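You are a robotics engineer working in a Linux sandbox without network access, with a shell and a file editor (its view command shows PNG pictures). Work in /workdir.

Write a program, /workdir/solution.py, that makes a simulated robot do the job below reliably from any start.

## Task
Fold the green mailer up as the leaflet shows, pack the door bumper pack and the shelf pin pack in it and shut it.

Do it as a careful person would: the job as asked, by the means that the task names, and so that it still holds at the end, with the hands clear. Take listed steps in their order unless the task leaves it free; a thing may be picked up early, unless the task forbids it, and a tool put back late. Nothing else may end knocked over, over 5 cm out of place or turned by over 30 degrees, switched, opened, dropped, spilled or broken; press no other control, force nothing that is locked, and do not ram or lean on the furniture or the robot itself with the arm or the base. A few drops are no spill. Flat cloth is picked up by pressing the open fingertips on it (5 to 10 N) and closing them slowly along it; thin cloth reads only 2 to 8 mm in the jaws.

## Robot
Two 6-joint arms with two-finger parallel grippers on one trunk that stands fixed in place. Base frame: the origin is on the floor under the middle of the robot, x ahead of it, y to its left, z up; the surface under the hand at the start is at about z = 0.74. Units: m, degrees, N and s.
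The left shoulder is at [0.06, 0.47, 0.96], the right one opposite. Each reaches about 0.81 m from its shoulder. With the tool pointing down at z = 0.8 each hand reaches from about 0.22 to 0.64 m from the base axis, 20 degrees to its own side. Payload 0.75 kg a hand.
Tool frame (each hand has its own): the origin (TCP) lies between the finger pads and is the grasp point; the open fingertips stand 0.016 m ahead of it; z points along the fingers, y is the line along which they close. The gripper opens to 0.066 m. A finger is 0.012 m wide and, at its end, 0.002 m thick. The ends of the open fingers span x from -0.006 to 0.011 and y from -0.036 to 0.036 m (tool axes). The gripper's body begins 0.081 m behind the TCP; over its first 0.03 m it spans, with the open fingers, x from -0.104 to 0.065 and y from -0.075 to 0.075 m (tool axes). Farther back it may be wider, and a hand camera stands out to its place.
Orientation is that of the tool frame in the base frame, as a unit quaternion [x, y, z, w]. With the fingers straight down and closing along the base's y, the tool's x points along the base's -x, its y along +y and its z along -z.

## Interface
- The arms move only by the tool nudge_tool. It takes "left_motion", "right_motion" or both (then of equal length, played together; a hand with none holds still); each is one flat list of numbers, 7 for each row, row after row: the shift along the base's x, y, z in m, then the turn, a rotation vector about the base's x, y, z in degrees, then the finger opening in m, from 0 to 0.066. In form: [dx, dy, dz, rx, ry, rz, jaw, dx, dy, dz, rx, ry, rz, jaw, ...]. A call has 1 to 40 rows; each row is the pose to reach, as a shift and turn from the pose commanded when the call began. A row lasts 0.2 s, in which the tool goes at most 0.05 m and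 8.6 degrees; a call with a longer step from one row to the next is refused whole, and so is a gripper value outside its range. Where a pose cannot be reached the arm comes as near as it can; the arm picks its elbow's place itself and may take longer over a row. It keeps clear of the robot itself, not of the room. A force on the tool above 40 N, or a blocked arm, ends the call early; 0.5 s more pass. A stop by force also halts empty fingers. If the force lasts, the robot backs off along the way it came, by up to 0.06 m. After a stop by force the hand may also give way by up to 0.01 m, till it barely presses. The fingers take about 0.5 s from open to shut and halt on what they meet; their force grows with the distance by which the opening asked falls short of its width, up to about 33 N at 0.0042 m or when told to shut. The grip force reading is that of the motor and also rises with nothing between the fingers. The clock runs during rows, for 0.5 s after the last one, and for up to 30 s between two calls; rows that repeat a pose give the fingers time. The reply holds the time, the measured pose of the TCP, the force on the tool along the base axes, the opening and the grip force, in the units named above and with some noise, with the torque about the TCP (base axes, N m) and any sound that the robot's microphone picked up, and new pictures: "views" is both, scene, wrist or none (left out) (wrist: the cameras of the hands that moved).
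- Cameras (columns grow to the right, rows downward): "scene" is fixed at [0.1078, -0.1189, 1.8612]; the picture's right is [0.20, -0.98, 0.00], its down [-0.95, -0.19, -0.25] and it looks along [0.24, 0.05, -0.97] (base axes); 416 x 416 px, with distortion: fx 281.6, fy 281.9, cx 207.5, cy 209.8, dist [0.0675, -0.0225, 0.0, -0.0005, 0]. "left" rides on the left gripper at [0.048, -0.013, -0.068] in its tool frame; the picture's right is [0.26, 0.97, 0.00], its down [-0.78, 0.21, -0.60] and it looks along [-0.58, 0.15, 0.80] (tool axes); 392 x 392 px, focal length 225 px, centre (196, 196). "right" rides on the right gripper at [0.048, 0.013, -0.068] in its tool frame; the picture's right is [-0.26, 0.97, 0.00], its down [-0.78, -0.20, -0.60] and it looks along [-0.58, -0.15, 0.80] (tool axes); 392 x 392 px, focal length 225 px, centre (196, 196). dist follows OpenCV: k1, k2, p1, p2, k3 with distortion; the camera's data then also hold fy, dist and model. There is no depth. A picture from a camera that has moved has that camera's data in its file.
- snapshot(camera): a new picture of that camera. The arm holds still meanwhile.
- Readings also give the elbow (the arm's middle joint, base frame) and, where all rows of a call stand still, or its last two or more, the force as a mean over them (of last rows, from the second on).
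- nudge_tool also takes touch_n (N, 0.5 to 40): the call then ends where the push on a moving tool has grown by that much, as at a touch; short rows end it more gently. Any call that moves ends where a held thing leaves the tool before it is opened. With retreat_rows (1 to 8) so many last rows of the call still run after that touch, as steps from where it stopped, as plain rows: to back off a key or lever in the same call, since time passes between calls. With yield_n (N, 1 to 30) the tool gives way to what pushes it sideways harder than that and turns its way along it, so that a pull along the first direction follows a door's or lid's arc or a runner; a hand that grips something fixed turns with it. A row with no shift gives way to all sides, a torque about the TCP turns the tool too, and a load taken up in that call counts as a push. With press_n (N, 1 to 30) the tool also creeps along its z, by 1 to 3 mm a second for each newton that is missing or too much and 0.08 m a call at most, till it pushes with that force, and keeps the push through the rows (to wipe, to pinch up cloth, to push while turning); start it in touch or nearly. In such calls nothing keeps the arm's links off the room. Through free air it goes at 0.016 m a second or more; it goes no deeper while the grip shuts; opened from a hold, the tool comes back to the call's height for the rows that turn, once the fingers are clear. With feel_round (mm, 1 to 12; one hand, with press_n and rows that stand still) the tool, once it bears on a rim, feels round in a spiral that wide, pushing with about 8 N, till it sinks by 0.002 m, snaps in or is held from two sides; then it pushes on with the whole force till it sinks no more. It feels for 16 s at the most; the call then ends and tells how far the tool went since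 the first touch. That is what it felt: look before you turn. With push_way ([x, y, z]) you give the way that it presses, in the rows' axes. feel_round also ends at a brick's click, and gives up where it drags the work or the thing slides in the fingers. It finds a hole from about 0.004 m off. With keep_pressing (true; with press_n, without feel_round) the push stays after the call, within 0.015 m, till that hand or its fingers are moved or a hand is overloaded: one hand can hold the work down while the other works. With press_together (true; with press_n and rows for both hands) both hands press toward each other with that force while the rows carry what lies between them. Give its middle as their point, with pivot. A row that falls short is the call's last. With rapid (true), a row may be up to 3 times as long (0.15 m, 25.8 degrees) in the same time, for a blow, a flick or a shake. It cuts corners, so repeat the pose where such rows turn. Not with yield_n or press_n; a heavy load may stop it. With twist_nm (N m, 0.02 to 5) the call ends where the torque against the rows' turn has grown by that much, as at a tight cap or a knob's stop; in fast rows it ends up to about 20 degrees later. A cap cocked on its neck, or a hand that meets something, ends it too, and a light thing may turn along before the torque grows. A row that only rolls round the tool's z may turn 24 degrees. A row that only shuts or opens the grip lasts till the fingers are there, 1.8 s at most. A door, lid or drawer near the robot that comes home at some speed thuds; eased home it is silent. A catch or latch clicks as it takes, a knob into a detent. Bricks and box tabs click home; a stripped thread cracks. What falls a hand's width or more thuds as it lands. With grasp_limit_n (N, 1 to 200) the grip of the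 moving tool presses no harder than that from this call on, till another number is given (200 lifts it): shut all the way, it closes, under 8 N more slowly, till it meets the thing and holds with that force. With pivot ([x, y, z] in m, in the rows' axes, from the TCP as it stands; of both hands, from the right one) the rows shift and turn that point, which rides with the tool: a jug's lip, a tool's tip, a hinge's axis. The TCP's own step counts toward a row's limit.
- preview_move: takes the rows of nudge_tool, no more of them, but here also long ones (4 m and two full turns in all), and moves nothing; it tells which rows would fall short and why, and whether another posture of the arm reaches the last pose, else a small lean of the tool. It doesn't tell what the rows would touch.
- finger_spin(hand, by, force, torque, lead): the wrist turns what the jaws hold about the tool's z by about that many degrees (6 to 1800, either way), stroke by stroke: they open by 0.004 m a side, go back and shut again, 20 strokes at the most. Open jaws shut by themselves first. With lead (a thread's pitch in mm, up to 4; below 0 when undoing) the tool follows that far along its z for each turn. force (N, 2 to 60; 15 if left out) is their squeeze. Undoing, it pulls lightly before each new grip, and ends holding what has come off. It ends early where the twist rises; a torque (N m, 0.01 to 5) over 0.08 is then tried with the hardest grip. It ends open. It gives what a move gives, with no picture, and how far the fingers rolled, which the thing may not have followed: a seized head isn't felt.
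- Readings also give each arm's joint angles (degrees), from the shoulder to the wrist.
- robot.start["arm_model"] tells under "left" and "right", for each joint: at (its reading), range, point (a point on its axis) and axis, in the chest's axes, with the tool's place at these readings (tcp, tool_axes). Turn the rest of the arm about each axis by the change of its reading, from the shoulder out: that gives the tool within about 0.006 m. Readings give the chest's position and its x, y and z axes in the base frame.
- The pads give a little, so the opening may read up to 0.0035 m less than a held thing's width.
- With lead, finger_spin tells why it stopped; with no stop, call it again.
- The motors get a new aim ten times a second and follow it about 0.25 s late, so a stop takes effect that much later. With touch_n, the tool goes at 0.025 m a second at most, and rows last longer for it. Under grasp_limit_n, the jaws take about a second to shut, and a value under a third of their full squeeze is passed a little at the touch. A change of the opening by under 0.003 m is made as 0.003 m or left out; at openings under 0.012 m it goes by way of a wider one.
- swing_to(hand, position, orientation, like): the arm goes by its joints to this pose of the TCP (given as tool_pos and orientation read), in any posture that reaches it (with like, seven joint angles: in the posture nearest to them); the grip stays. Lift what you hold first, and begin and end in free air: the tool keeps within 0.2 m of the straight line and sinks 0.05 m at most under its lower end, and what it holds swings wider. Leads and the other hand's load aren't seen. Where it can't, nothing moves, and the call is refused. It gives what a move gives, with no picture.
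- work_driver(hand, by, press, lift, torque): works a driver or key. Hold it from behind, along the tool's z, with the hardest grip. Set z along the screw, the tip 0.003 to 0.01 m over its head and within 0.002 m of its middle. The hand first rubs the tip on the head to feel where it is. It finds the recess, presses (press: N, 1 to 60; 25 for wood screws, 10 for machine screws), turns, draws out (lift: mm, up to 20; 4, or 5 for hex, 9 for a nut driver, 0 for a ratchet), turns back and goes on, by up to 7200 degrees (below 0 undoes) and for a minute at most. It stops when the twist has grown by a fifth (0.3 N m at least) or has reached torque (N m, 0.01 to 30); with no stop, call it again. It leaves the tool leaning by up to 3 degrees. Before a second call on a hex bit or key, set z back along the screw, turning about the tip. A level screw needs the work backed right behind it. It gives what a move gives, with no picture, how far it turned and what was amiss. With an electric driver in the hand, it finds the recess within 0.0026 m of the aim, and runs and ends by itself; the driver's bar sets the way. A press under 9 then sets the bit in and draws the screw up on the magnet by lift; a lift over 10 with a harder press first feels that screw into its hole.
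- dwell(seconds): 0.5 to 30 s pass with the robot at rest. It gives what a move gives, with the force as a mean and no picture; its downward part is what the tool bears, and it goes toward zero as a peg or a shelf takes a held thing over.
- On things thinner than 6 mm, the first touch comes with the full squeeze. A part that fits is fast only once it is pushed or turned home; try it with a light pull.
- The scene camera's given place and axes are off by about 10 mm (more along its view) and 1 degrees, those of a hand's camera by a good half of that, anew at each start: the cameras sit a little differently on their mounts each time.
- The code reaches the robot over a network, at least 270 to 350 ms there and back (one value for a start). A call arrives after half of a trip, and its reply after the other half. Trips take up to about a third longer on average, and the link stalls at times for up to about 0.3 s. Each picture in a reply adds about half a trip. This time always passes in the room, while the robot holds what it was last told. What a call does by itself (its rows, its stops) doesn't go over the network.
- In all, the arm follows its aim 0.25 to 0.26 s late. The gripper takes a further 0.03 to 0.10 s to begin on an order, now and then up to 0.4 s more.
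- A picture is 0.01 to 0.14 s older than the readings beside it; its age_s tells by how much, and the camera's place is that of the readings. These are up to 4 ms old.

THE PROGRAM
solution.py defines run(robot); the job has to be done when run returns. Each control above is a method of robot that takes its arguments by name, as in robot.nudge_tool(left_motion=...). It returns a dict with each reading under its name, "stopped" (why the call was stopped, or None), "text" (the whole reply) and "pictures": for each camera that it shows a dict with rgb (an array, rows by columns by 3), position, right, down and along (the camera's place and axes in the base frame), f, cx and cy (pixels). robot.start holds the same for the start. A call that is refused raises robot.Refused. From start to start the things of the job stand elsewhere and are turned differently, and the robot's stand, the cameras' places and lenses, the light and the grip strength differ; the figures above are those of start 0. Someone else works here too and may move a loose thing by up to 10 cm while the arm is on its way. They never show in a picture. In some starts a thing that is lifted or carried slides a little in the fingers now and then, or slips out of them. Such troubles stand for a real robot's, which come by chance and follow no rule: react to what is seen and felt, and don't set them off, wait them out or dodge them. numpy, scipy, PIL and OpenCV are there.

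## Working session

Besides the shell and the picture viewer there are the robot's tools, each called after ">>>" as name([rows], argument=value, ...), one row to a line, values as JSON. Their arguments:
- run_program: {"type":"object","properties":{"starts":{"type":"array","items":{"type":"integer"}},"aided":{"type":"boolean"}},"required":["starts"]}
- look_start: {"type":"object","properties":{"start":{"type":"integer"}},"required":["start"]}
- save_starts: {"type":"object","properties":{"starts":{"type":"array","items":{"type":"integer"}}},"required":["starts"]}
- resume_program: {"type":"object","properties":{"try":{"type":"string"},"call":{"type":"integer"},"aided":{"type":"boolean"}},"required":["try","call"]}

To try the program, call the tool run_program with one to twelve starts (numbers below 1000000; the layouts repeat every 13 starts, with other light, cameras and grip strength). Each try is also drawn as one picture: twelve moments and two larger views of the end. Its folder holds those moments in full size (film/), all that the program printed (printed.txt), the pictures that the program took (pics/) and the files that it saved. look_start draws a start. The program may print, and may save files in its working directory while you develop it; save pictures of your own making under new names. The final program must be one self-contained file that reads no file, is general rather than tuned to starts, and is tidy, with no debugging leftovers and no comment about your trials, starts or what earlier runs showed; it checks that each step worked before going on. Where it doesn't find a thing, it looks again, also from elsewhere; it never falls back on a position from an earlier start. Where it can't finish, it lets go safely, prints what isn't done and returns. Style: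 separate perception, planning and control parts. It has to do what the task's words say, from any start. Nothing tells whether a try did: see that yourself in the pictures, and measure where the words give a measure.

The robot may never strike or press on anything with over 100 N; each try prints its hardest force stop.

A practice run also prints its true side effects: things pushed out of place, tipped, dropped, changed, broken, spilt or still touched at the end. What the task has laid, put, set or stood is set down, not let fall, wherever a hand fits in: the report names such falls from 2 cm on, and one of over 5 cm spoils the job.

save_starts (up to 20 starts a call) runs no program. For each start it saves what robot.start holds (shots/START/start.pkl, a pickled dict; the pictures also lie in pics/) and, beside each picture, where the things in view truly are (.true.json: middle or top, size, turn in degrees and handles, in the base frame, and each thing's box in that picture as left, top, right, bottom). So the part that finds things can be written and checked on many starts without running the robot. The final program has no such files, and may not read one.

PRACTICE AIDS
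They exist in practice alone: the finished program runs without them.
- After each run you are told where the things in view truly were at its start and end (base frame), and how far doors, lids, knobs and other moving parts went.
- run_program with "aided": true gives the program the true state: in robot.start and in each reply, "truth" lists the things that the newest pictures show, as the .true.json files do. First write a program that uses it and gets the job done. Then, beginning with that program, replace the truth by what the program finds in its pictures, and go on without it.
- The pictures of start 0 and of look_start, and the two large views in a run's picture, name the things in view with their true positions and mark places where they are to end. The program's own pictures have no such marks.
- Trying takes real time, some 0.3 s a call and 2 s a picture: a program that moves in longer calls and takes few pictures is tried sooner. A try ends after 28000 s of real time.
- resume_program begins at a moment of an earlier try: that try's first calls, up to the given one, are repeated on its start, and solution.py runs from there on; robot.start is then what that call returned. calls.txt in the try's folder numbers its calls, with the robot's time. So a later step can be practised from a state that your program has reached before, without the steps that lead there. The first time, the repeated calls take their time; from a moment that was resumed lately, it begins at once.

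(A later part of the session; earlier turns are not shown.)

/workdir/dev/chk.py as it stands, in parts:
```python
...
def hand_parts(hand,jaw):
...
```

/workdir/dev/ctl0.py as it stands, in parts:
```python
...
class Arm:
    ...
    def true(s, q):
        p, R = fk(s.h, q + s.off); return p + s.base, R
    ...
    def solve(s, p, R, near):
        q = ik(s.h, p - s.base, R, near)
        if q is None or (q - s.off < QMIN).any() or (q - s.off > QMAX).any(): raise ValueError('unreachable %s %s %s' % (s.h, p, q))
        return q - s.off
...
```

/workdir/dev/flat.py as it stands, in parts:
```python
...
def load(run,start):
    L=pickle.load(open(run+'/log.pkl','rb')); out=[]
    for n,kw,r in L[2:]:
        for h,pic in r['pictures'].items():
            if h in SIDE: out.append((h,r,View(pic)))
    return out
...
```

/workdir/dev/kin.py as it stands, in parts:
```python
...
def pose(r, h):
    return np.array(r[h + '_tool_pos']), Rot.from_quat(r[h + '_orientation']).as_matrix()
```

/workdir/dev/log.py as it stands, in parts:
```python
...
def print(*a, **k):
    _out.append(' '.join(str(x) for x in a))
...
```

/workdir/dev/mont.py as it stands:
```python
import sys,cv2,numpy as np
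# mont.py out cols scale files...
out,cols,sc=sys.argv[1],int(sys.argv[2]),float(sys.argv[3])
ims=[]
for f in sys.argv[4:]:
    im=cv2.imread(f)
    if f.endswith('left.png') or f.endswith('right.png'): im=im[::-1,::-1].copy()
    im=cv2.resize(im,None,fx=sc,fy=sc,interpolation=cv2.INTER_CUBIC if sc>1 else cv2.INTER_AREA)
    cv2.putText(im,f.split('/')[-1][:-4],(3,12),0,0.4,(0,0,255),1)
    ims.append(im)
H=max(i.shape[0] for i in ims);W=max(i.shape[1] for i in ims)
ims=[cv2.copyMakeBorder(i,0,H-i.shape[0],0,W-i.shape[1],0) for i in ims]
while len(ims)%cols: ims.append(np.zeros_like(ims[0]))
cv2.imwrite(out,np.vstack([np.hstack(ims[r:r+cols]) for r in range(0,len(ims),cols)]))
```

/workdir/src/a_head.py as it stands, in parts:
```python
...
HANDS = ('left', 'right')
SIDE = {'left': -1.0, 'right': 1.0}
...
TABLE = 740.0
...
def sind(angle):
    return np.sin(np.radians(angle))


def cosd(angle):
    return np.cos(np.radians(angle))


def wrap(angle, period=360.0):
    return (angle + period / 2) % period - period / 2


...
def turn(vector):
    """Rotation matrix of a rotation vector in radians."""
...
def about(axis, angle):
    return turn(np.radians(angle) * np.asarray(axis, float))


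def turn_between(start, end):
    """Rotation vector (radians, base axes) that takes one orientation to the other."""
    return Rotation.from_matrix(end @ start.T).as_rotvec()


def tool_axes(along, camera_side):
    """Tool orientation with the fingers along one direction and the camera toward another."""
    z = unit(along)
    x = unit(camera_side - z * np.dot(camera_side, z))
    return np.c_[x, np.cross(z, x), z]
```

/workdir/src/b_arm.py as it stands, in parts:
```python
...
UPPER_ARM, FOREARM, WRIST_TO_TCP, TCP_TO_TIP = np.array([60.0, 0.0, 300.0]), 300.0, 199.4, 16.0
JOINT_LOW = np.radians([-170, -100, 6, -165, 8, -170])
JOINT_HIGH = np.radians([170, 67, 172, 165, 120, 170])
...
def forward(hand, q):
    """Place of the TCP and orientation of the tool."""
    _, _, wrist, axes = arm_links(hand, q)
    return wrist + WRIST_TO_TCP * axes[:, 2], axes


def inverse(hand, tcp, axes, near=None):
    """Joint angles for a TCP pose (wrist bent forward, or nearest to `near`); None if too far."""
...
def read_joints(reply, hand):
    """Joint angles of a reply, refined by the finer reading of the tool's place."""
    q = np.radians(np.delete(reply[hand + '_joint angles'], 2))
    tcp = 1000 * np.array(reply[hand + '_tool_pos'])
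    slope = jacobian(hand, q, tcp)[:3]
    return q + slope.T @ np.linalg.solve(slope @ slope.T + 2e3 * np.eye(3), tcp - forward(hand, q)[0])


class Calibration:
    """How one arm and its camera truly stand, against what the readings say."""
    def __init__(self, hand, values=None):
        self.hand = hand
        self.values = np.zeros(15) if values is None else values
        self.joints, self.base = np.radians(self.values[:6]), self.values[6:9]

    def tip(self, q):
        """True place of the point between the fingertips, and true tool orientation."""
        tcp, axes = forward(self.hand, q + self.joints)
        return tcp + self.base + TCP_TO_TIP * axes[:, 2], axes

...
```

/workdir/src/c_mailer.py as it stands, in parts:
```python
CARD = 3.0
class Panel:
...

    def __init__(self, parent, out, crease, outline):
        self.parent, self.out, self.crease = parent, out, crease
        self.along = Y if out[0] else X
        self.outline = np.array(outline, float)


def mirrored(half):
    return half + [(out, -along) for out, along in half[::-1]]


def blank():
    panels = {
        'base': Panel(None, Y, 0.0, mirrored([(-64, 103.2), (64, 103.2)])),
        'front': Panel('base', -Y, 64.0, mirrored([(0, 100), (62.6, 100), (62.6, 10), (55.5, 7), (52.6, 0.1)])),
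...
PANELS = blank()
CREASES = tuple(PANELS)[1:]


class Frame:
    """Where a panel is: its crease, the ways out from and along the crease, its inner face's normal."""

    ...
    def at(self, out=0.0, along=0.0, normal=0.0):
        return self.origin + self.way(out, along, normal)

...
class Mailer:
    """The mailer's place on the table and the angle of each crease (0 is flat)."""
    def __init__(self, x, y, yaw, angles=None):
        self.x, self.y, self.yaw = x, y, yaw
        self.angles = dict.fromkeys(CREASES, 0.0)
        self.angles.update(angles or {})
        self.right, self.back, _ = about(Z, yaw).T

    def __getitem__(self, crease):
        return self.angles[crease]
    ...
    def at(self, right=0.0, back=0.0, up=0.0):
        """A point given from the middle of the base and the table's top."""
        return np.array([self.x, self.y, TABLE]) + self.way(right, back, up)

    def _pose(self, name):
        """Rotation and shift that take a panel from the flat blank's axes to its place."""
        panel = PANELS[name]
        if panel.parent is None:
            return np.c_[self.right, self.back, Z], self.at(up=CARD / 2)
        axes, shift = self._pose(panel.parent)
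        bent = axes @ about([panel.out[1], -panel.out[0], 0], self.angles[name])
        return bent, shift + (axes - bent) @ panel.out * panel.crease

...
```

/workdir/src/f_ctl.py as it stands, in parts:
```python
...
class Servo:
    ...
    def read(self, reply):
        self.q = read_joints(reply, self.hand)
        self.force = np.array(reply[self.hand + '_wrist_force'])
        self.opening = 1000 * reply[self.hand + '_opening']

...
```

View /workdir/v/m.png

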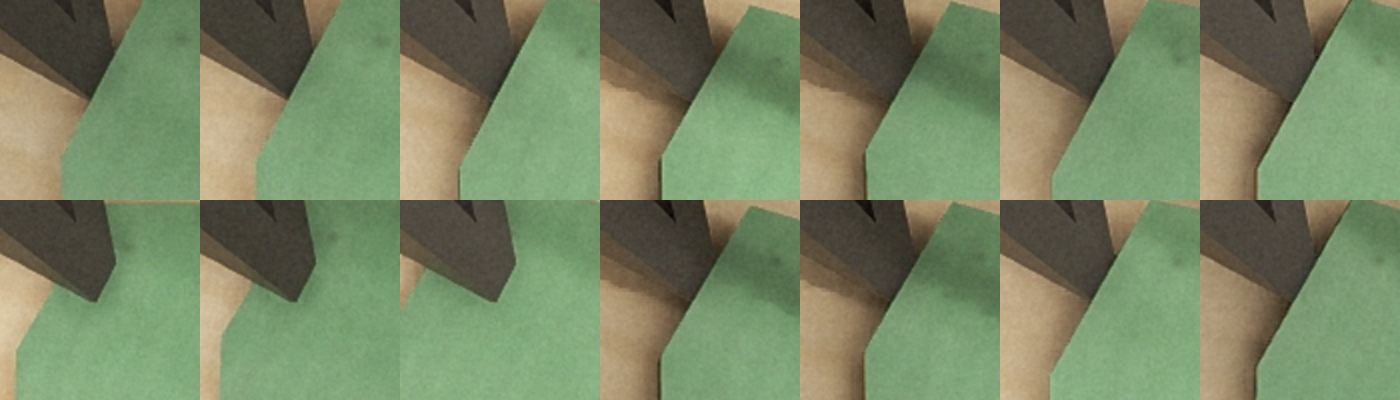

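```bash
cd /workdir
python3 - <<'EOF'
import cv2,numpy as np,glob,json
print({k:v for k,v in json.load(open('shots/4/pics/000_left.json')).items()})
for n in range(13):
    s='%2d'%n
    for h in ('left','right'):
        im=cv2.GaussianBlur(cv2.imread(f'shots/{n}/pics/000_{h}.png').astype('f4')[...,::-1],(0,0),1)+1
        c=np.log(im[...,1]/im[...,0]); b=np.log(im[...,1]/im[...,2]); V=im.max(2)
        g=(c>.15)&(b>.1); t=(c<-.05)&(b>.1)&(V>110); d=np.zeros_like(g); d[100:130,20:60]=1; d&=V<110
        f=lambda m:'%5.2f %5.2f %3.0f'%(np.median(c[m]),np.median(b[m]),np.median(V[m])) if m.sum()>50 else '-'*15
        s+=' | grn %s tab %s fin %s'%(f(g),f(t),f(d))
    print(s)
EOF
python3 dev/mont.py v/m.png 4 0.85 shots/{1,2,8,12}/pics/000_left.png runs/017_start4/pics/{015,024,033,036}_left.png
```

```text
{'position': [0.3055, 0.2126, 1.106], 'right': [-0.254, 0.9671, 0.0142], 'down': [0.7829, 0.1971, 0.5901], 'along': [0.5679, 0.161, -0.8072], 'f': 225.2, 'cx': 196.0, 'cy': 196.0, 'age_s': 0.031}
 0 | grn  0.31  0.30 148 tab -0.09  0.19 191 fin --------------- | grn  0.36  0.28 133 tab -0.06  0.16 170 fin ---------------
 1 | grn  0.34  0.23 159 tab -0.06  0.18 172 fin  0.09  0.14  66 | grn  0.30  0.25 155 tab -0.07  0.12 197 fin ---------------
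 2 | grn  0.28  0.26 158 tab -0.10  0.16 208 fin -0.05  0.18  77 | grn  0.32  0.26 150 tab -0.07  0.12 207 fin ---------------
 3 | grn  0.35  0.26 150 tab -0.06  0.17 186 fin --------------- | grn  0.38  0.28 126 tab -0.06  0.17 165 fin ---------------
 4 | grn  0.27  0.33 147 tab -0.10  0.21 193 fin  0.08  0.30  63 | grn  0.31  0.31 153 tab -0.06  0.16 209 fin ---------------
 5 | grn  0.32  0.26 143 tab -0.06  0.17 187 fin --------------- | grn  0.31  0.24 171 tab -0.06  0.13 220 fin ---------------
 6 | grn --------------- tab -0.06  0.16 185 fin --------------- | grn  0.35  0.27 156 tab -0.07  0.18 189 fin ---------------
 7 | grn  0.28  0.26 157 tab -0.07  0.16 186 fin --------------- | grn  0.26  0.29 157 tab -0.08  0.15 197 fin ---------------
 8 | grn  0.33  0.22 165 tab -0.07  0.14 201 fin  0.08  0.13  71 | grn  0.35  0.25 130 tab -0.06  0.14 180 fin ---------------
 9 | grn  0.30  0.27 164 tab -0.06  0.19 191 fin --------------- | grn  0.43  0.22 159 tab -0.06  0.24 114 fin ---------------
10 | grn  0.34  0.31 142 tab -0.09  0.21 191 fin --------------- | grn  0.36  0.31 117 tab -0.06  0.16 168 fin ---------------
11 | grn  0.33  0.23 166 tab -0.06  0.43 177 fin --------------- | grn  0.24  0.31 152 tab -0.12  0.16 217 fin ---------------
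12 | grn  0.26  0.29 131 tab -0.12  0.18 173 fin --------------- | grn  0.31  0.28 144 tab -0.07  0.13 199 fin ---------------
```

View /workdir/v/m.png

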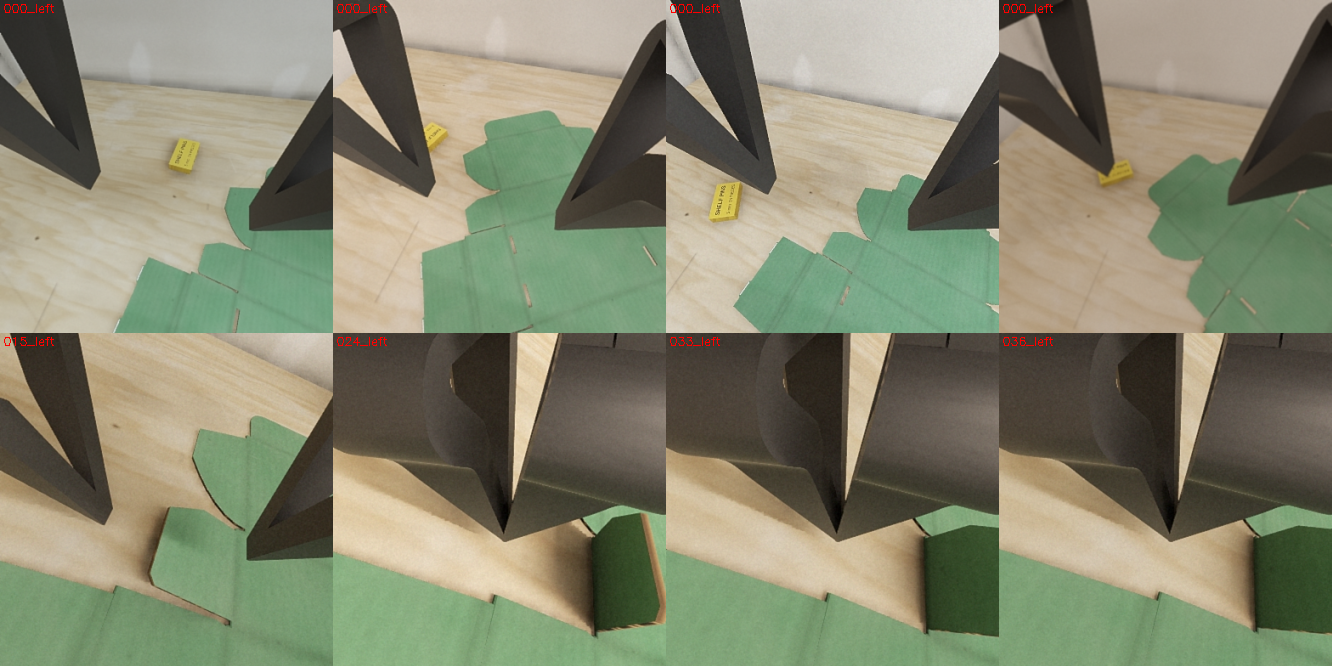

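```bash
cd /workdir; python3 - <<'EOF'
import cv2,numpy as np,glob
fs=['runs/017_start4/pics/%03d_left.png'%k for k in (15,24,33,36,47,59)]+sorted(glob.glob('runs/008_start17/pics/*_right.png'))[1:30:5]
ims=[]
for f in fs:
    im=cv2.imread(f).astype('f4')[...,::-1]+6
    c=np.log(im[...,1]/np.maximum(im[...,0],im[...,2])); V=im.max(2); cb=cv2.GaussianBlur(c,(0,0),1.5)
    h,e=np.histogram(cb,bins=np.arange(-.3,.9,.02)); h=np.convolve(h,[1,2,1],'same'); pk=[i for i in range(1,len(h)-1) if h[i]>=h[i-1] and h[i]>h[i+1] and h[i]>1500]
    print(f[5:],[(round(e[i]+.01,2),int(np.median(V[abs(cb-e[i]-.01)<.02]))) for i in pk])
    ims.append(cv2.applyColorMap(np.clip((c+.3)*250,0,255).astype('u1'),cv2.COLORMAP_TURBO)[::-1,::-1])
cv2.imwrite('v/m.png',cv2.resize(np.hstack([ims[i] for i in (0,1,7,9)]),None,fx=.85,fy=.85,interpolation=cv2.INTER_AREA))
EOF
cat dev/e4.py | head -40
```

```text
017_start4/pics/015_left.png [(np.float64(-0.09), 198), (np.float64(0.05), 71), (np.float64(0.23), 159)]
017_start4/pics/024_left.png [(np.float64(-0.09), 106), (np.float64(0.23), 180)]
017_start4/pics/033_left.png [(np.float64(-0.09), 100), (np.float64(0.23), 168), (np.float64(0.33), 81)]
017_start4/pics/036_left.png [(np.float64(-0.09), 97), (np.float64(0.23), 165), (np.float64(0.33), 79)]
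017_start4/pics/047_left.png [(np.float64(-0.09), 208), (np.float64(0.23), 164)]
017_start4/pics/059_left.png [(np.float64(-0.09), 86), (np.float64(0.21), 166)]
008_start17/pics/001_right.png [(np.float64(-0.21), 145), (np.float64(-0.07), 243), (np.float64(0.25), 205), (np.float64(0.31), 154)]
008_start17/pics/072_right.png [(np.float64(-0.07), 186), (np.float64(0.27), 145)]
008_start17/pics/085_right.png [(np.float64(-0.07), 178), (np.float64(0.27), 141)]
008_start17/pics/097_right.png [(np.float64(-0.09), 196), (np.float64(0.27), 155)]
008_start17/pics/109_right.png [(np.float64(-0.07), 183), (np.float64(0.27), 144)]
def run(robot):
    b = Bot(robot)
    m = truth(robot.start)['green mailer']
    M = rz(m['yaw']); c = np.array(m['centre']); c[2] = 0.74
    W = lambda u, v, w: c + M @ np.array([u, v, w]) / 1000
    U, V, Z = M.T
    t = np.radians(20)
    Rr = tool(-Z * np.cos(t) - U * np.sin(t), -U)
    RL = tool(-Z + 0.5 * U, -V)
    tipR = np.array([0, -0.034, 0.016])
    b.move(left=[(W(-30, 0, 100), RL, 0.0)], right=[(W(256, 0, 60) - Rr @ tipR, Rr, 0.066)])
    b.move(left=[(W(-30, 0, 35), RL, 0.0)], right=[(W(256, 0, 10) - Rr @ tipR, Rr, 0.066)])
    b.move(left=[(W(-30, 0, 5), RL, 0.0)], right=[(W(256, 0, -6) - Rr @ tipR, Rr, 0.066)], step=0.005)
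    rd(b, 'left'); rd(b, 'right')
    r = b.move(right=[(b.p['right'] + 0.004 * Z, None)], step=0.003); rd(b, 'right')
    for i in range(14):
        r = b.move(right=[(b.p['right'] - 0.003 * U, None)], step=0.003); rd(b, 'right')
        if r['right_wrist_force'][1] < -8: break
    p0 = b.p['right'] + 0.007 * Z
    b.move(right=[(p0, None)], step=0.003)
    for a0 in range(0, 40, 10):
        way = [(p0 + 0.125 * ((np.cos(a) - 1) * U + np.sin(a) * Z) - 0.015 * a * U, None) for a in np.radians(np.linspace(a0, a0 + 10, 8)[1:])]
        r = b.move(right=way, views='wrist'); rd(b, 'right'); show(r)
    r = b.move(right=[(b.p['right'] + 0.01 * Z + 0.03 * U, None), (b.p['right'] + 0.02 * Z + 0.06 * U, None)], views='wrist'); show(r)
    robot.dwell(seconds=5); show(b.snap('right'))
    for ang in (60, 90, 120):
        Rp = tool(-Z * np.cos(0.9) - U * np.sin(0.9), -V)
        b.move(right=[(W(280, 0, 60), Rp, 0.0), (W(265, 0, 14), Rp, 0.0)])
        b.move(right=[(W(200, 0, 14), Rp, 0.0)], step=0.01); show(b.snap('right'))
        b.move(right=[(W(103 + 50 * np.cos(a) + 18 * np.sin(a), 0, 14 + 40 * np.sin(a)), Rp) for a in np.radians(np.arange(0, ang + 1, 6))], step=0.01)
        rd(b, 'right'); show(b.snap('right'))
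        b.move(right=[(W(200, 0, 20), Rp), (W(280, 0, 30), Rp)], step=0.02)
        show(b.snap('right')); robot.dwell(seconds=10); show(b.snap('right'))
    b.snap('scene')
```

View /workdir/v/m.png

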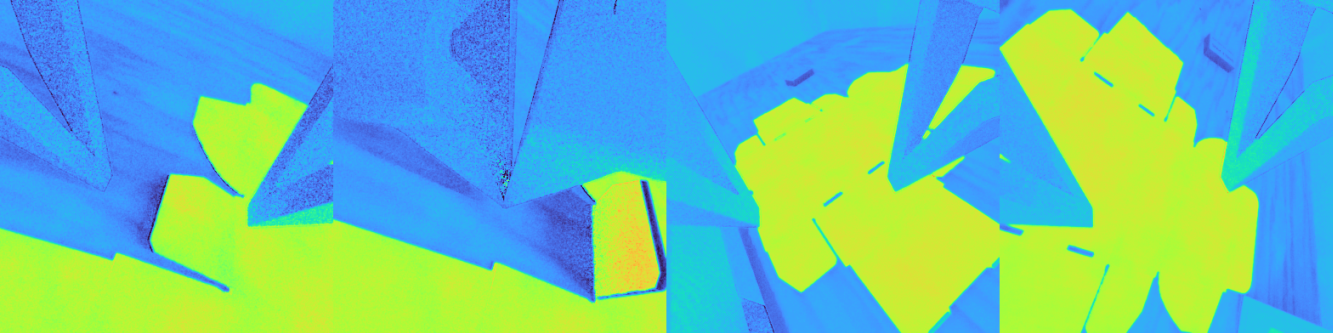

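```bash
cd /workdir; python3 - <<'EOF'
s=open('src/c_mailer.py').read()
s=s.replace('''    def __init__(self, parent, out, crease, outline):
        self.parent, self.out, self.crease = parent, out, crease
        self.along = Y if out[0] else X
        self.outline = np.array(outline, float)
''','''    def __init__(self, parent, out, crease, outline):
        self.parent, self.out, self.crease = parent, out, crease
        self.along = Y if out[0] else X
        self.outline = np.array(outline, float)
        self.flat = (crease + self.outline[:, :1]) * out + self.outline[:, 1:] * self.along

    def cut_sides(self, panels):
        """The sides of the outline that are cut edges rather than creases, as pairs of corner numbers."""
        creases = [p for p in panels.values() if p.parent and self in (p, panels[p.parent])]
        sides = [(i - 1, i) for i in range(len(self.flat))]
        return np.array([side for side in sides if not any(
            np.abs(self.flat[list(side)] @ p.out - p.crease).max() < 1 for p in creases)], int).reshape(-1, 2)
''')
s=s.replace('''CREASES = tuple(PANELS)[1:]
''','''CREASES = tuple(PANELS)[1:]
CUT_SIDES = {name: panel.cut_sides(PANELS) for name, panel in PANELS.items()}
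SLOTS = [np.array([(95, 21, 0), (99.3, 21, 0), (99.3, 47.5, 0), (95, 47.5, 0)]) * (u, v, 0)
         for u in (-1, 1) for v in (-1, 1)]
''')
s=s.replace('''        self.right, self.back, _ = about(Z, yaw).T
''','''        self.right, self.back, _ = about(Z, yaw).T
        self.poses = {'base': (np.c_[self.right, self.back, Z], self.at(up=CARD / 2))}
''')
i=s.index('    def _pose'); 
s=s[:i]+'''    def pose(self, name):
        """Rotation and shift that take a panel from the flat blank's axes to its place."""
        if name not in self.poses:
            panel = PANELS[name]
            axes, shift = self.pose(panel.parent)
            bent = axes @ about([panel.out[1], -panel.out[0], 0], self.angles[name])
            self.poses[name] = bent, shift + (axes - bent) @ panel.out * panel.crease
        return self.poses[name]

    def frame(self, name, angle=None):
        """A panel's frame, as it stands or with its own crease at the given angle."""
        panel, (axes, shift) = PANELS[name], self.pose(name)
        frame = Frame(shift + axes @ panel.out * panel.crease, axes @ panel.out, axes @ panel.along, axes[:, 2])
        return frame if angle is None else frame.bent(angle - self.angles[name])

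    def corners(self, name):
        axes, shift = self.pose(name)
        return PANELS[name].flat @ axes.T + shift


class Pack:
    """One of the two packs, lying flat."""

    SIZES = {'door bumper pack': np.array([90.0, 50.0, 18.0]), 'shelf pin pack': np.array([75.0, 45.0, 18.0])}

    def __init__(self, name, x, y, yaw, floor=TABLE):
        self.name, self.size, self.foot, self.yaw = name, self.SIZES[name], np.array([x, y, floor]), yaw

    def corners(self):
        unit_box = np.array([(x, y, z) for x in (-0.5, 0.5) for y in (-0.5, 0.5) for z in (0, 1)])
        return (unit_box * self.size) @ about(Z, self.yaw).T + self.foot


'''
open('src/c_mailer.py','w').write(s)
EOF
cat > src/d_see.py <<'EOF'
# ======================================================================= perception

NOTHING, INSIDE, OUTSIDE = (0, 0), (255, 0), (255, 255)


def square(size):
    return np.ones((size, size), np.uint8)


class Camera:
    """A pinhole camera: its place, its axes (right, down, along) as columns, and its lens."""

    def __init__(self, place, axes, focal, centre):
        self.place, self.axes, self.focal, self.centre = place, axes, focal, centre

    def moved(self, pivot, rotation, shift):
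        return Camera(pivot + rotation @ (self.place - pivot) + shift, rotation @ self.axes, self.focal, self.centre)

    def pixels(self, points):
        """Picture coordinates, counted from the picture's corner."""
        local = (points - self.place) @ self.axes
        return local[..., :2] / np.maximum(local[..., 2:], 1.0) * self.focal + self.centre

    def on_level(self, pixels, height):
        rays = np.c_[(pixels - self.centre) / self.focal, np.ones(len(pixels))] @ self.axes.T
        return self.place + rays * (height - self.place[2]) / np.minimum(rays[:, 2:], -1e-3)

    def fill(self, canvas, points, colour):
        """Paints the convex figure that these points span; what is too near is cut off."""
        depth = (points - self.place) @ self.axes[:, 2] - 10
        if depth.min() < 0:
            near, far = depth < 0, depth >= 0
            share = depth[far, None] / (depth[far, None] - depth[near])
            cuts = points[far, None] + share[..., None] * (points[near] - points[far, None])
            points = np.r_[points[far], cuts.reshape(-1, 3)]
        if len(points) > 2:
            spots = self.pixels(points) * len(canvas) / (2 * self.centre[1]) - 0.5
            cv2.fillConvexPoly(canvas, cv2.convexHull(np.round(16 * spots).astype(np.int32)), colour, shift=4)


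class View:
    """A picture of a hand's camera, sorted into card, packs and the robot's own dark parts."""

    def __init__(self, picture, hand, q):
        self.hand, self.q = hand, q
        axes = Rotation.from_matrix(np.c_[picture['right'], picture['down'], picture['along']]).as_matrix()
        self.as_read = Camera(1000 * np.array(picture['position']), axes, picture['f'],
                              np.array([picture['cx'], picture['cy']], float))
        red, green, blue = np.moveaxis(np.log(picture['rgb'].astype(np.float32) + 6), 2, 0)
        tint = green - np.maximum(red, blue)
        smooth, light = cv2.GaussianBlur(tint, (0, 0), 1.2), np.maximum(red, green)
        bright = light > np.percentile(light, 95) - 0.75
        card = np.percentile(np.r_[smooth[bright & (smooth > 0.15)], [0.25] * 200], 35)
        table = np.median(np.r_[smooth[bright & (smooth < 0.05)], [-0.07] * 200])
        pale = np.percentile(np.r_[light[smooth > 0.15], [np.percentile(light, 95) - 0.3] * 200], 85)
        greenness = np.clip(((tint - table) / (card - table) - 0.2) / 0.6, 0, 1)
        darkness = np.clip((pale - light - 0.35) / 0.3, 0, 1) * greenness
        robot = ((light < pale - 0.3) & (smooth < 0.75 * card)).astype(np.uint8)
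        self.clear = 1 - cv2.dilate(cv2.morphologyEx(robot, cv2.MORPH_OPEN, square(5)), square(7)).astype(np.float32)
        self.card = np.dstack([greenness, darkness]).astype(np.float32)
        self.packs = {'door bumper pack': blue - red > 0.3,
                      'shelf pin pack': (np.minimum(red, green) - blue > 0.65) & (red - green < 0.2) & (tint < 0.1)}

    def camera(self, calibration):
        """The camera where it truly was."""
        (tcp, axes), (tip, true_axes) = forward(self.hand, self.q), calibration.tip(self.q)
        camera = self.as_read.moved(tcp, true_axes @ axes.T, tip - TCP_TO_TIP * true_axes[:, 2] - tcp)
        return camera.moved(camera.place, turn(true_axes @ calibration.tilt), true_axes @ calibration.mount)


def far_to_near(corners, normals, eye):
    """An order of the panels in which none hides a later one."""
    middles = np.array([points.mean(0) for points in corners])
    toward = normals * np.sign(((eye - middles) * normals).sum(1))[:, None]
    heights = [points @ toward.T - (middles * toward).sum(1) for points in corners]
    lowest, highest = np.array([h.min(0) for h in heights]), np.array([h.max(0) for h in heights])
    hides, left, order = np.minimum(-lowest.T, highest), list(range(len(corners))), []
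    while left:
        order.append(left.pop(int(np.maximum(hides[np.ix_(left, left)] - 1, 0).sum(1).argmin())))
    return order


def paint_mailer(canvas, camera, mailer):
    """Paints the mailer as the camera should see it."""
    names = list(PANELS)
    corners = [mailer.corners(name) for name in names]
    normals = np.array([mailer.pose(name)[0][:, 2] for name in names])
    for i in far_to_near(corners, normals, camera.place):
        name, points = names[i], corners[i]
        inside = (camera.place - points[0]) @ normals[i] > 0
        lift = normals[i] * (CARD if inside else -CARD) / 2
        if len(CUT_SIDES[name]):
            rim = points[CUT_SIDES[name]]
            facing = np.cross(rim[:, 1] - rim[:, 0], normals[i])
            facing *= np.sign(((rim[:, 0] - points.mean(0)) * facing).sum(1))[:, None]
            for side in rim[((camera.place - rim[:, 0]) * facing).sum(1) > 0]:
                camera.fill(canvas, np.r_[side + lift, side - lift], NOTHING)
        camera.fill(canvas, points + lift, INSIDE if inside else OUTSIDE)
        for slot in SLOTS if name == 'base' else ():
            camera.fill(canvas, slot @ mailer.pose(name)[0].T + mailer.pose(name)[1] + lift, NOTHING)


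class Match:
    """Compares what was seen in some pictures with paintings of a model that has a few numbers free."""

    def __init__(self, seen, weights, paint):
        self.seen, self.weights, self.paint = seen, weights, paint
        self.shrunk = {}

    def gap(self, values, shrink, blur):
        """Blurred difference between painting and pictures, at a `shrink`th of their size."""
        size = len(self.seen[0]) // shrink
        small = lambda image: cv2.resize(image, (size, size), interpolation=cv2.INTER_AREA)
        if shrink not in self.shrunk:
            self.shrunk[shrink] = [(small(s * w), small(w)) for s, w in zip(self.seen, self.weights)]
        gaps = []
        for i, (seen, weight) in enumerate(self.shrunk[shrink]):
            canvas = np.zeros((3 * size, 3 * size, 2), np.uint8)
            self.paint(canvas, i, values)
            gaps.append(cv2.GaussianBlur(small(canvas) * weight / 255 - seen, (0, 0), blur).ravel())
        return np.concatenate(gaps) * shrink

    def cost(self, values):
        return float(np.abs(self.gap(values, 2, 0.8)).sum())

    def refine(self, values, steps, spread, stages=((4, 2.0), (2, 1.5), (2, 0.8), (1, 1.0))):
        """Gauss-Newton from coarse to fine. `steps` move an edge by a pixel or so; `spread` is how far each
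        number may lie from its first value. Gives the numbers and how much the pictures tell about them."""
        first, values, prior = np.array(values, float), np.array(values, float), np.diag(np.asarray(spread) ** -2.0)
        for shrink, blur in stages:
            reach = np.asarray(steps) * shrink * blur
            slopes = np.array([self.gap(values + e, shrink, blur) - self.gap(values - e, shrink, blur)
                               for e in np.diag(reach)]) / (2 * reach[:, None]).astype(np.float32)
            told, gap = slopes @ slopes.T / 4, self.gap(values, shrink, blur)
            for _ in range(6):
                change = -np.linalg.solve(told + prior, slopes @ gap / 4 + prior @ (values - first))
                change /= max(1, np.abs(change / reach).max() / 2.5)
                trial = self.gap(values + change, shrink, blur)
                if trial @ trial > gap @ gap:
                    break
                values, gap = values + change, trial
                if np.abs(change / reach).max() < 0.05:
                    break
        return values, told


def card_match(views, paint, outside=0.6):
    return Match([view.card for view in views],
                 [view.clear[..., None] * np.float32([1, outside]) for view in views], paint)


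def find_blank(views, calibrations):
    """Rough place of the flat blank: slides and turns its outline over a plan of the table."""
    cell, corner, size = 6.0, np.array([-100.0, -600.0]), 200
    grid = np.dstack([*(corner[:, None, None] + cell * np.mgrid[:size, :size]), np.full((size, size), TABLE)])
    votes, count = np.zeros((size, size), np.float32), 0.5
    for view in views:
        camera = view.camera(calibrations[view.hand])
        spots = camera.pixels(grid).astype(np.float32)
        clear = cv2.remap(view.clear, spots, None, cv2.INTER_LINEAR)
        votes, count = votes + clear * (2 * cv2.remap(view.card[..., 0], spots, None, cv2.INTER_LINEAR) - 1), count + clear
    best = []
    for yaw in range(-180, 180, 4):
        stencil, flat = np.zeros((111, 111), np.float32), Mailer(0, 0, yaw)
        for name in PANELS:
            cv2.fillConvexPoly(stencil, np.round(flat.corners(name)[:, 1::-1] / cell + 55).astype(np.int32), 1)
        score = cv2.filter2D(votes / count, -1, stencil, borderType=cv2.BORDER_CONSTANT) / stencil.sum()
        best.append((score.max(), *(corner + cell * np.array(np.unravel_index(score.argmax(), score.shape))), yaw))
    return Mailer(*max(best)[1:]) if max(best)[0] > 0.35 else None


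class Sighting:
    """The camera's pose against the flat blank in one view, and how well that view fixes it."""

    def __init__(self, view, calibration, mailer, rough):
        self.view, self.mailer, start = view, mailer, view.camera(calibration)
        green = np.argwhere(view.card[..., 0] * view.clear > 0.5)[::20, ::-1]
        self.pivot = np.median(start.on_level(np.r_[green, [start.centre]], TABLE), axis=0)
        placed = lambda values: start.moved(self.pivot, about(values[:3], 1), values[3:])
        match = card_match([view], lambda canvas, _, values: paint_mailer(canvas, placed(values), mailer), 0)
        stages = ((8, 2.0), (8, 1.0), (4, 1.5), (4, 0.8), (2, 1.0)) if rough else ((2, 1.0), (1, 1.0), (1, 0.8))
        values, told = match.refine(np.zeros(6), [1.2, 1.2, 0.5, 1, 1, 2.5], [3, 3, 6, 30, 30, 12], stages)
        self.camera, self.misfit = placed(values), match.cost(values) / max(len(green), 1)
        doubt = np.linalg.inv(told + 1e-4 * np.eye(6)) + np.diag([0.08, 0.08, 0.05, 0.3, 0.3, 0.3]) ** 2
        self.scale = np.linalg.cholesky(np.linalg.inv(doubt)).T

    def miss(self, calibration, mailer):
        """How far off this view is, in units of its doubt, with the arm so and the blank there."""
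        camera = self.view.camera(calibration).moved(
            mailer.at(), about(Z, self.mailer.yaw - mailer.yaw), self.mailer.at() - mailer.at())
        spin = turn_between(self.camera.axes, camera.axes)
        shift = camera.place - self.camera.moved(self.pivot, turn(spin), 0).place
        return self.scale @ np.r_[np.degrees(spin), shift]


def calibrate(views, mailer):
    """Finds the errors of both arms and cameras, and the flat blank's place, from many views of it."""
    spread = np.array([0.7, 0.5, 0.7, 2, 2, 2, 4, 4, 3, 3, 3, 3, 0.5, 0.5, 0.5])
    values = np.r_[np.zeros(30), mailer.x, mailer.y, mailer.yaw]
    unpack = lambda v: ({hand: Calibration(hand, v[15 * i:15 * i + 15]) for i, hand in enumerate(HANDS)},
                        Mailer(*v[30:]))
    for rough in (True, False):
        calibrations, mailer = unpack(values)
        sightings = [Sighting(view, calibrations[view.hand], mailer, rough) for view in views]

        def misses(v):
            arms, blank_now = unpack(v)
            return np.concatenate([s.miss(arms[s.view.hand], blank_now) for s in sightings] + [v[:30] / np.tile(spread, 2)])
        for loss in ('soft_l1', 'cauchy'):
            values = least_squares(misses, values, loss=loss, f_scale=2.0, max_nfev=25).x
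    scatter = np.linalg.norm(misses(values)[:-30].reshape(-1, 6), axis=1)
    return (*unpack(values), scatter, sightings)


EOF
python3 - <<'EOF'
s=open('/workdir/src/b_arm.py').read()
s=s.replace("""        self.joints, self.base = np.radians(self.values[:6]), self.values[6:9]
""","""        self.joints, self.base = np.radians(self.values[:6]), self.values[6:9]
        self.mount, self.tilt = self.values[9:12], np.radians(self.values[12:])
""")
open('/workdir/src/b_arm.py','w').write(s)
EOF
cat >> dev/chk.py <<'EOF'
import pickle,time
TP=pickle.load(open('/workdir/dev/truepose.pkl','rb'))
def logviews(run):
    """[(call number, hand, View, truth)] of a run's log"""
    L=pickle.load(open(run+'/log.pkl','rb')); out=[]; q={}
    for i,(n,kw,r) in enumerate(L):
        for h in HANDS:
            if h+'_tool_pos' in r: q[h]=read_joints(r,h)
        for h,p in (r.get('pictures') or {}).items():
            if h in HANDS:
                v=View(p,h,q[h]); v.rgb=p['rgb']; v.call=i; v.truth=r.get('truth'); out.append(v)
    return out
def overlay(v,cam,m):
    c=np.zeros((784,784,2),'u1'); paint_mailer(c,cam,m); c=c[::2,::2]; e=cv2.morphologyEx(c,cv2.MORPH_GRADIENT,square(2)).max(2)>0
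    im=v.rgb[...,::-1].copy(); im[v.clear<.5]//=2; im[e]=(255,0,255); return im[::-1,::-1]
def sheet(ims,cols=4,sc=.85,path='v/m.png'):
    ims=list(ims)
    while len(ims)%cols: ims.append(np.zeros_like(ims[0]))
    cv2.imwrite(path,cv2.resize(np.vstack([np.hstack(ims[r:r+cols]) for r in range(0,len(ims),cols)]),None,fx=sc,fy=sc,interpolation=cv2.INTER_AREA))
EOF
cat > /tmp/t.py <<'EOF'
exec(open('dev/chk.py').read())
V=logviews('runs/008_start4')[2:]; print(len(V)); cal={h:Calibration(h) for h in HANDS}
V=[v for h in HANDS for v in [v for v in V if v.hand==h][::3]]
t=time.time(); m=find_blank(V,cal); print(m.x,m.y,m.yaw,time.time()-t,len(V))
t=time.time(); cal,m,sc,S=calibrate(V,m); print(m.x,m.y,m.yaw,time.time()-t)
for h in HANDS: print(cal[h].values)
print(sc); print(np.array([s.misfit for s in S]))
sheet([overlay(v,v.camera(cal[v.hand]),m) for v in V[::5]])
EOF
python3 /tmp/t.py
```

```text
46
332.0 48.0 -92 0.1893017292022705 16
336.66001848802927 33.62393698266723 -95.03600729572396 7.656101942062378
[ 0.3  0.1  0.1  0.6 -2.5 -2.6 -0.3 -0.6  0.9 -2.6  5.2  1.9  0.1  0.1  0.1]
[ 0.2  0.3 -0.1 -2.6  0.7  2.6  0.3  0.6  0.9  2.4  0.2  0.5  0.5 -0.   0.1]
[1.4 2.  1.9 1.2 0.9 1.1 1.2 0.9 0.6 0.7 0.7 1.2 1.4 1.  4.6 1.5]
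[0.1 0.1 0.4 0.5 0.4 0.2 0.2 0.1 7.3 0.1 0.2 0.3 0.  0.1 0.3 0.1]
```

View /workdir/v/m.png

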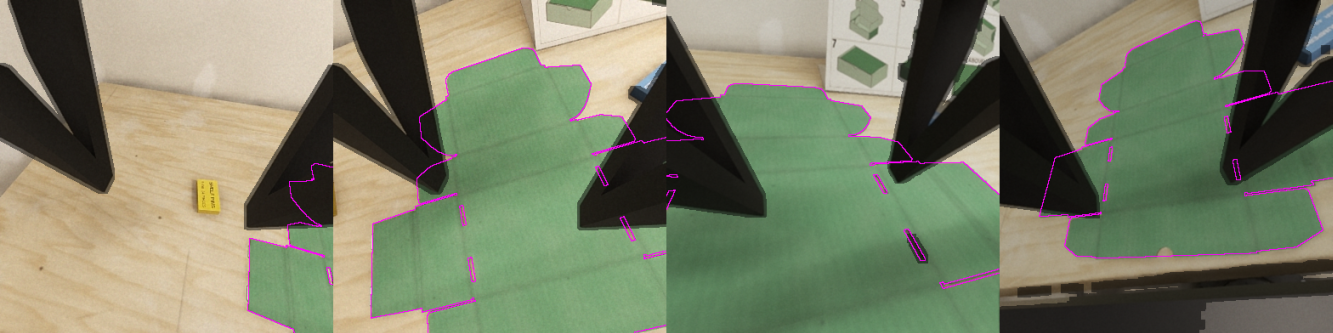

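```bash
cd /workdir; cat > dev/pick.py <<'EOF'
exec(open('dev/chk.py').read())
import itertools
rng=np.random.default_rng(1); S=pickle.load(open('shots/4/start.pkl','rb'))
spread=np.array([0.7,0.5,0.7,2,2,2,4,4,3,3,3,3,.5,.5,.5])
def safe(h,q):
    p,R=forward(h,q); P=np.vstack([b@R.T+p+16*R[:,2] for b in hand_parts(h,66).values()])
    return P[:,2].min()>800 and (-SIDE[h]*(P[:,1]-40)).min()>25 and not ((P[:,0]<200)&(P[:,2]<875)).any() and not ((P[:,1]<-30)&(P[:,0]>480+.5*(P[:,2]-740))).any() and P[:,0].max()<680
for h in HANDS:
    v=View(S['pictures'][h],h,read_joints(S,h)); p,R=forward(h,v.q); mp,mR=R.T@(v.as_read.place-p),R.T@v.as_read.axes
    C=[]
    while len(C)<500:
        T=np.array([380,40,740])+rng.normal(size=3)*[25,25,0]; az=rng.uniform(0,360); el=rng.uniform(42,90); d=np.array([cosd(el)*cosd(az),cosd(el)*sind(az),sind(el)])
        cp=T+d*rng.uniform(220,330); A=tool_axes(-d,rng.normal(size=3)); R=A@mR.T; p=cp-R@mp; q=inverse(h,p,R)
        if q is None or (q<JOINT_LOW+.2).any() or (q>JOINT_HIGH-.2).any() or abs(q[5])>2.6 or abs(q[3])>2.2 or q[2]<.6 or not safe(h,q): continue
        q=np.radians(np.round(np.degrees(q))); p,R=forward(h,q); v.q=q; v.as_read=Camera(p+R@mp,R@mR,225,np.array([196.,196])); c0=v.camera(Calibration(h))
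        J=[]
        for e in np.eye(15)*.1:
            c=v.camera(Calibration(h,e)); w=turn_between(c0.axes,c.axes); J.append(np.r_[np.degrees(w),c.place-c0.moved(T,turn(w),0).place]/.1)
        J=np.array(J).T/np.array([.14,.14,.07,.35,.35,.5])[:,None]; C.append((q,J.T@J))
    W=[]
    for x,y,a in itertools.product((300,450),(40,40-SIDE[h]*230),(-Z-.2*Y*-SIDE[h],-Z+.9*Y*SIDE[h],-Z+.4*X)):
        q=inverse(h,np.array([x,y,760.]),tool_axes(a,-X))
        if q is not None: W.append(np.array([(Calibration(h,e).tip(q)[0]-Calibration(h).tip(q)[0])/.1 for e in np.eye(15)*.1]).T)
    G=sum(w.T@w for w in W)/len(W); H0=np.diag(spread**-2.); cost=lambda ks:np.sqrt(np.trace(G@np.linalg.inv(H0+sum(C[k][1] for k in ks))))
    N=8; ks=list(range(N))
    for it in range(3):
        for i in range(N): ks[i]=min(range(len(C)),key=lambda k:cost(ks[:i]+[k]+ks[i+1:])+(9 if any(np.abs(C[k][0]-C[j][0]).sum()<.7 for j in ks[:i]+ks[i+1:]) else 0))
    Q=[C[k][0] for k in ks]; home=inverse(h,np.array([340,40-SIDE[h]*240,990.]),tool_axes(-Z,-X)); Q=[home]+Q
    D=np.array([[np.abs(a-b)@[1,1,1,.5,1,.5]+50*(not all(safe(h,a+t*(b-a)) for t in np.linspace(0,1,12))) for b in Q] for a in Q])
    o=min(itertools.permutations(range(1,N+1)),key=lambda o:sum(D[a,b] for a,b in zip((0,)+o,o+(0,))))
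    print(h,'tip error %.2f'%cost(ks),'travel',np.array([D[a,b] for a,b in zip((0,)+o,o+(0,))]),[tuple(int(x) for x in np.round(np.degrees(Q[k]))) for k in o])
EOF
python3 dev/pick.py; python3 - <<'EOF'
import pickle
for n in range(13):
    s=pickle.load(open(f'/workdir/shots/{n}/start.pkl','rb')); print(n,s['left_tool_pos'],s['right_tool_pos'],s['left_opening'])
EOF
```

```text
left tip error 0.46 travel [ 3.7  1.7  1.4  0.9  2.5  3.8  1.5 52.2 53.3] [(70, 8, 132, -111, 37, -58), (63, 2, 124, -26, 47, -5), (54, 11, 124, 22, 23, 25), (42, 5, 126, 72, 27, 18), (11, 21, 144, 114, 77, 1), (18, 54, 52, 63, 100, 77), (26, 50, 64, 48, 108, -18), (35, 46, 57, 8, 79, -136)]
right tip error 0.47 travel [ 2.9  2.3  3.2  1.5 51.8 52.5  2.7  1.6  2. ] [(81, 19, 113, -80, 61, -35), (57, 25, 80, -35, 54, -113), (38, 55, 42, 17, 101, -67), (36, 50, 67, 52, 92, -7), (33, 52, 59, 65, 69, 115), (24, 30, 113, 104, 61, 58), (51, 3, 133, 78, 26, -8), (61, 12, 116, 28, 21, 39)]
0 [0.3563, 0.218, 1.0416] [0.3391, -0.0943, 0.9789] 0.0659
1 [0.358, 0.2149, 1.0039] [0.3346, -0.1111, 1.0061] 0.0659
2 [0.3451, 0.2804, 0.9801] [0.3491, -0.0474, 1.0244] 0.0661
3 [0.2829, 0.0583, 1.0505] [0.4264, -0.309, 1.0274] 0.066
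4 [0.3516, 0.226, 1.0379] [0.3449, -0.0707, 0.986] 0.066
5 [0.4204, 0.4226, 0.9869] [0.3516, -0.0154, 0.9691] 0.0659
6 [0.3396, 0.6999, 1.0158] [0.452, -0.2488, 0.9667] 0.0661
7 [0.3154, 0.158, 1.0661] [0.3444, -0.0716, 0.972] 0.066
8 [0.348, 0.0558, 1.0264] [0.3822, -0.2708, 0.9805] 0.0659
9 [0.2715, 0.0984, 1.0701] [0.3201, -0.1485, 1.0393] 0.0659
10 [0.3881, 0.2195, 1.0236] [0.279, -0.0727, 1.0557] 0.0659
11 [0.3245, 0.1382, 0.997] [0.331, -0.1217, 1.0529] 0.066
12 [0.3597, 0.2117, 1.0461] [0.3762, -0.1795, 0.9676] 0.0659
```

```bash
cd /workdir; python3 - <<'EOF'
s=open('dev/pick.py').read()
s=s.replace("or not safe(h,q): continue","or not safe(h,q) or not all(safe(h,q+t*(inverse(h,np.array([340,40-SIDE[h]*240,990.]),tool_axes(-Z,-X))-q)) for t in np.linspace(0,1,8)): continue").replace("abs(q[5])>2.6","abs(q[5])>2.2").replace("P[:,0].max()<680","P[:,0].max()<640").replace("len(C)<500","len(C)<350").replace("N=8","N=7")
open('dev/pick.py','w').write(s)
EOF
python3 dev/pick.py
```

```text
left tip error 0.50 travel [2.4 1.7 1.4 2.5 3.4 2.  1.1 3.7] [(66, 4, 122, -52, 51, -31), (57, 6, 117, 15, 40, 42), (42, 5, 126, 72, 27, 18), (11, 21, 144, 114, 77, 1), (19, 49, 65, 65, 75, 110), (26, 50, 64, 48, 108, -18), (29, 55, 43, 18, 108, -58)]
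right tip error 0.54 travel [2.9 4.8 2.1 2.3 1.  3.  2.1 3.6] [(81, 19, 113, -80, 61, -35), (31, 47, 65, 70, 72, 93), (24, 30, 113, 104, 61, 58), (53, 0, 126, 75, 24, 37), (54, 19, 116, 49, 27, 16), (35, 52, 64, 57, 90, 21), (38, 54, 35, 13, 107, -68)]
```

```bash
cd /workdir; python3 - <<'EOF'
s=open('src/d_see.py').read()
s=s.replace("""        self.packs = {'door bumper pack': blue - red > 0.3,
                      'shelf pin pack': (np.minimum(red, green) - blue > 0.65) & (red - green < 0.2) & (tint < 0.1)}
""","""        warmth = cv2.GaussianBlur(np.minimum(red, green) - blue, (0, 0), 0.8)
        wood = np.median(np.r_[warmth[bright & (smooth < 0.05)], [0.2] * 200])
        self.packs = {'door bumper pack': (warmth < min(wood, 0.2) - 0.5) & (blue > green),
                      'shelf pin pack': (warmth > wood + 0.45) & (np.abs(red - green - 0.05 + table) < 0.2)}
""")
s=s.replace("""class Sighting:""","""def track(views, calibrations, mailer, creases, wide=(), drift=4.0):
    \"\"\"Fits the mailer's place and some creases (name: doubt) to the views, after trying each crease in
    `wide` (name: angles) over its range. Gives the mailer and the remaining doubt of each crease.\"\"\"
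    cameras, names = [view.camera(calibrations[view.hand]) for view in views], list(creases)
    model = lambda values: Mailer(*values[:3], {**mailer.angles, **dict(zip(names, values[3:]))})
    match = card_match(views, lambda canvas, i, values: paint_mailer(canvas, cameras[i], model(values)))
    values = np.r_[mailer.x, mailer.y, mailer.yaw, [mailer[name] for name in names]]
    for name in wide:
        free = np.arange(len(values)) == 3 + names.index(name)
        values = min((np.where(free, angle, values) for angle in wide[name]), key=match.cost)
    steps = np.r_[1, 1, 0.4, [0.4 if name in ('back', 'lid') else 1 for name in names]]
    spread = np.r_[drift, drift, drift / 2, list(creases.values())]
    values, told = match.refine(values, steps, spread, ((8, 2.0),) * (drift > 8) + ((4, 2.0), (4, 0.8), (2, 1.0), (1, 1.0)))
    doubt = np.sqrt(np.diag(np.linalg.inv(told + np.diag(spread ** -2.0))))
    return model(values), dict(zip(names, doubt[3:]))


def find_pack(name, views, calibrations, floor=TABLE):
    \"\"\"The pack of that name as it lies on a level, from the views that show it best; None if none does.\"\"\"
    found, (length, width, height) = [], Pack.SIZES[name]
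    for view in views:
        mask = cv2.morphologyEx(view.packs[name].astype(np.uint8), cv2.MORPH_CLOSE, square(5))
        blobs = cv2.findContours(cv2.morphologyEx(mask, cv2.MORPH_OPEN, square(3)), cv2.RETR_EXTERNAL,
                                 cv2.CHAIN_APPROX_SIMPLE)[0]
        if blobs:
            camera, blob = view.camera(calibrations[view.hand]), cv2.convexHull(max(blobs, key=cv2.contourArea))
            outline = camera.on_level(blob[:, 0] + 0.5, floor + height * 0.7)[:, :2].astype(np.float32)
            share = cv2.contourArea(outline) / (length * width)
            if 0.45 < share < 2.4 and cv2.contourArea(blob) > 150:
                seen = cv2.fillConvexPoly(np.zeros_like(view.card), blob, (1, 0))
                found.append((cv2.contourArea(blob) * min(share, 1) ** 3, cv2.minAreaRect(outline)[0], camera, seen,
                              np.maximum(view.clear, seen[..., 0])[..., None] * np.float32([1, 0])))
    if not found:
        return None
    _, middles, cameras, seen, weights = zip(*sorted(found, key=lambda item: -item[0])[:2])
    match = Match(seen, weights, lambda canvas, i, v: cameras[i].fill(canvas, Pack(name, *v, floor).corners(), INSIDE))
    start = min(((*middles[0], yaw) for yaw in range(0, 180, 12)), key=match.cost)
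    return Pack(name, *match.refine(start, [1, 1, 2], [30, 30, 30])[0], floor)


class Sighting:""")
open('src/d_see.py','w').write(s)
EOF
cat > /tmp/t.py <<'EOF'
exec(open('dev/chk.py').read())
import json
for n in range(13):
    S=pickle.load(open(f'shots/{n}/start.pkl','rb')); V=[View(S['pictures'][h],h,read_joints(S,h)) for h in HANDS]; cal={h:Calibration(h) for h in HANDS}
    T={t['name']:t for f in glob.glob(f'shots/{n}/pics/*.true.json') for t in json.load(open(f))['things']}; s='%2d'%n
    for k in Pack.SIZES:
        p=find_pack(k,V,cal); s+=' | %s'%[int(v.packs[k].sum()) for v in V]+(' none' if p is None else ' %s %.0f'%(p.foot[:2]-1e3*np.array(T[k]['centre'][:2]),wrap(p.yaw-T[k]['yaw'],180)))
    m=find_blank(V,cal); print(s,m and np.array([m.x,m.y,m.yaw])-TP[n])
EOF
python3 /tmp/t.py
```

```text
 0 | [0, 1605] [-25.2   7. ] -2 | [1514, 0] [15.8  3.8] 2 [ 6.6 14.3 -6.4]
 1 | [0, 1178] [ 16.1 -17.6] -2 | [964, 0] [ 0.4 -0.9] 3 [ 13.2 -15.3   0.9]
 2 | [0, 345] none | [572, 0] [15.7 -2.4] 0 [ 7.1 -7.  -1.5]
 3 | [0, 2264] [-6.5  8.9] -3 | [475, 15] [-20.9  20.6] 31 [-11.8   9.2   0.8]
 4 | [0, 780] [-3.2 12.6] 4 | [1038, 0] [-9.5 17.9] 2 [-13.7  10.1   2.4]
 5 | [0, 79] none | [1156, 0] [-1.1 -3.6] -2 None
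 6 | [0, 2028] [ 5.5 13.1] 3 | [0, 0] none None
 7 | [0, 0] none | [1600, 0] [-0.5 -0.3] -4 [-14.1  -6.8  -1.8]
 8 | [0, 2052] [ 5.3 -2.9] -8 | [1368, 0] [3.1 9.5] -4 None
 9 | [0, 298] [ 3.8 -2. ] 7 | [1151, 0] [ 2.8 -3.1] -1 [ 5.6 -3.1  0.1]
10 | [0, 575] [19.7 13. ] -2 | [1805, 0] [-7.1 -0.4] 0 [ 4.1 -1.2  4.8]
11 | [0, 362] none | [1561, 0] [-11.7 -11.2] 2 [-19.6  -0.8   0.6]
12 | [0, 1770] [-6.  15.2] 0 | [692, 0] [ 1.4 -4.4] -3 [ 2.6 -2.4 -0.2]
```

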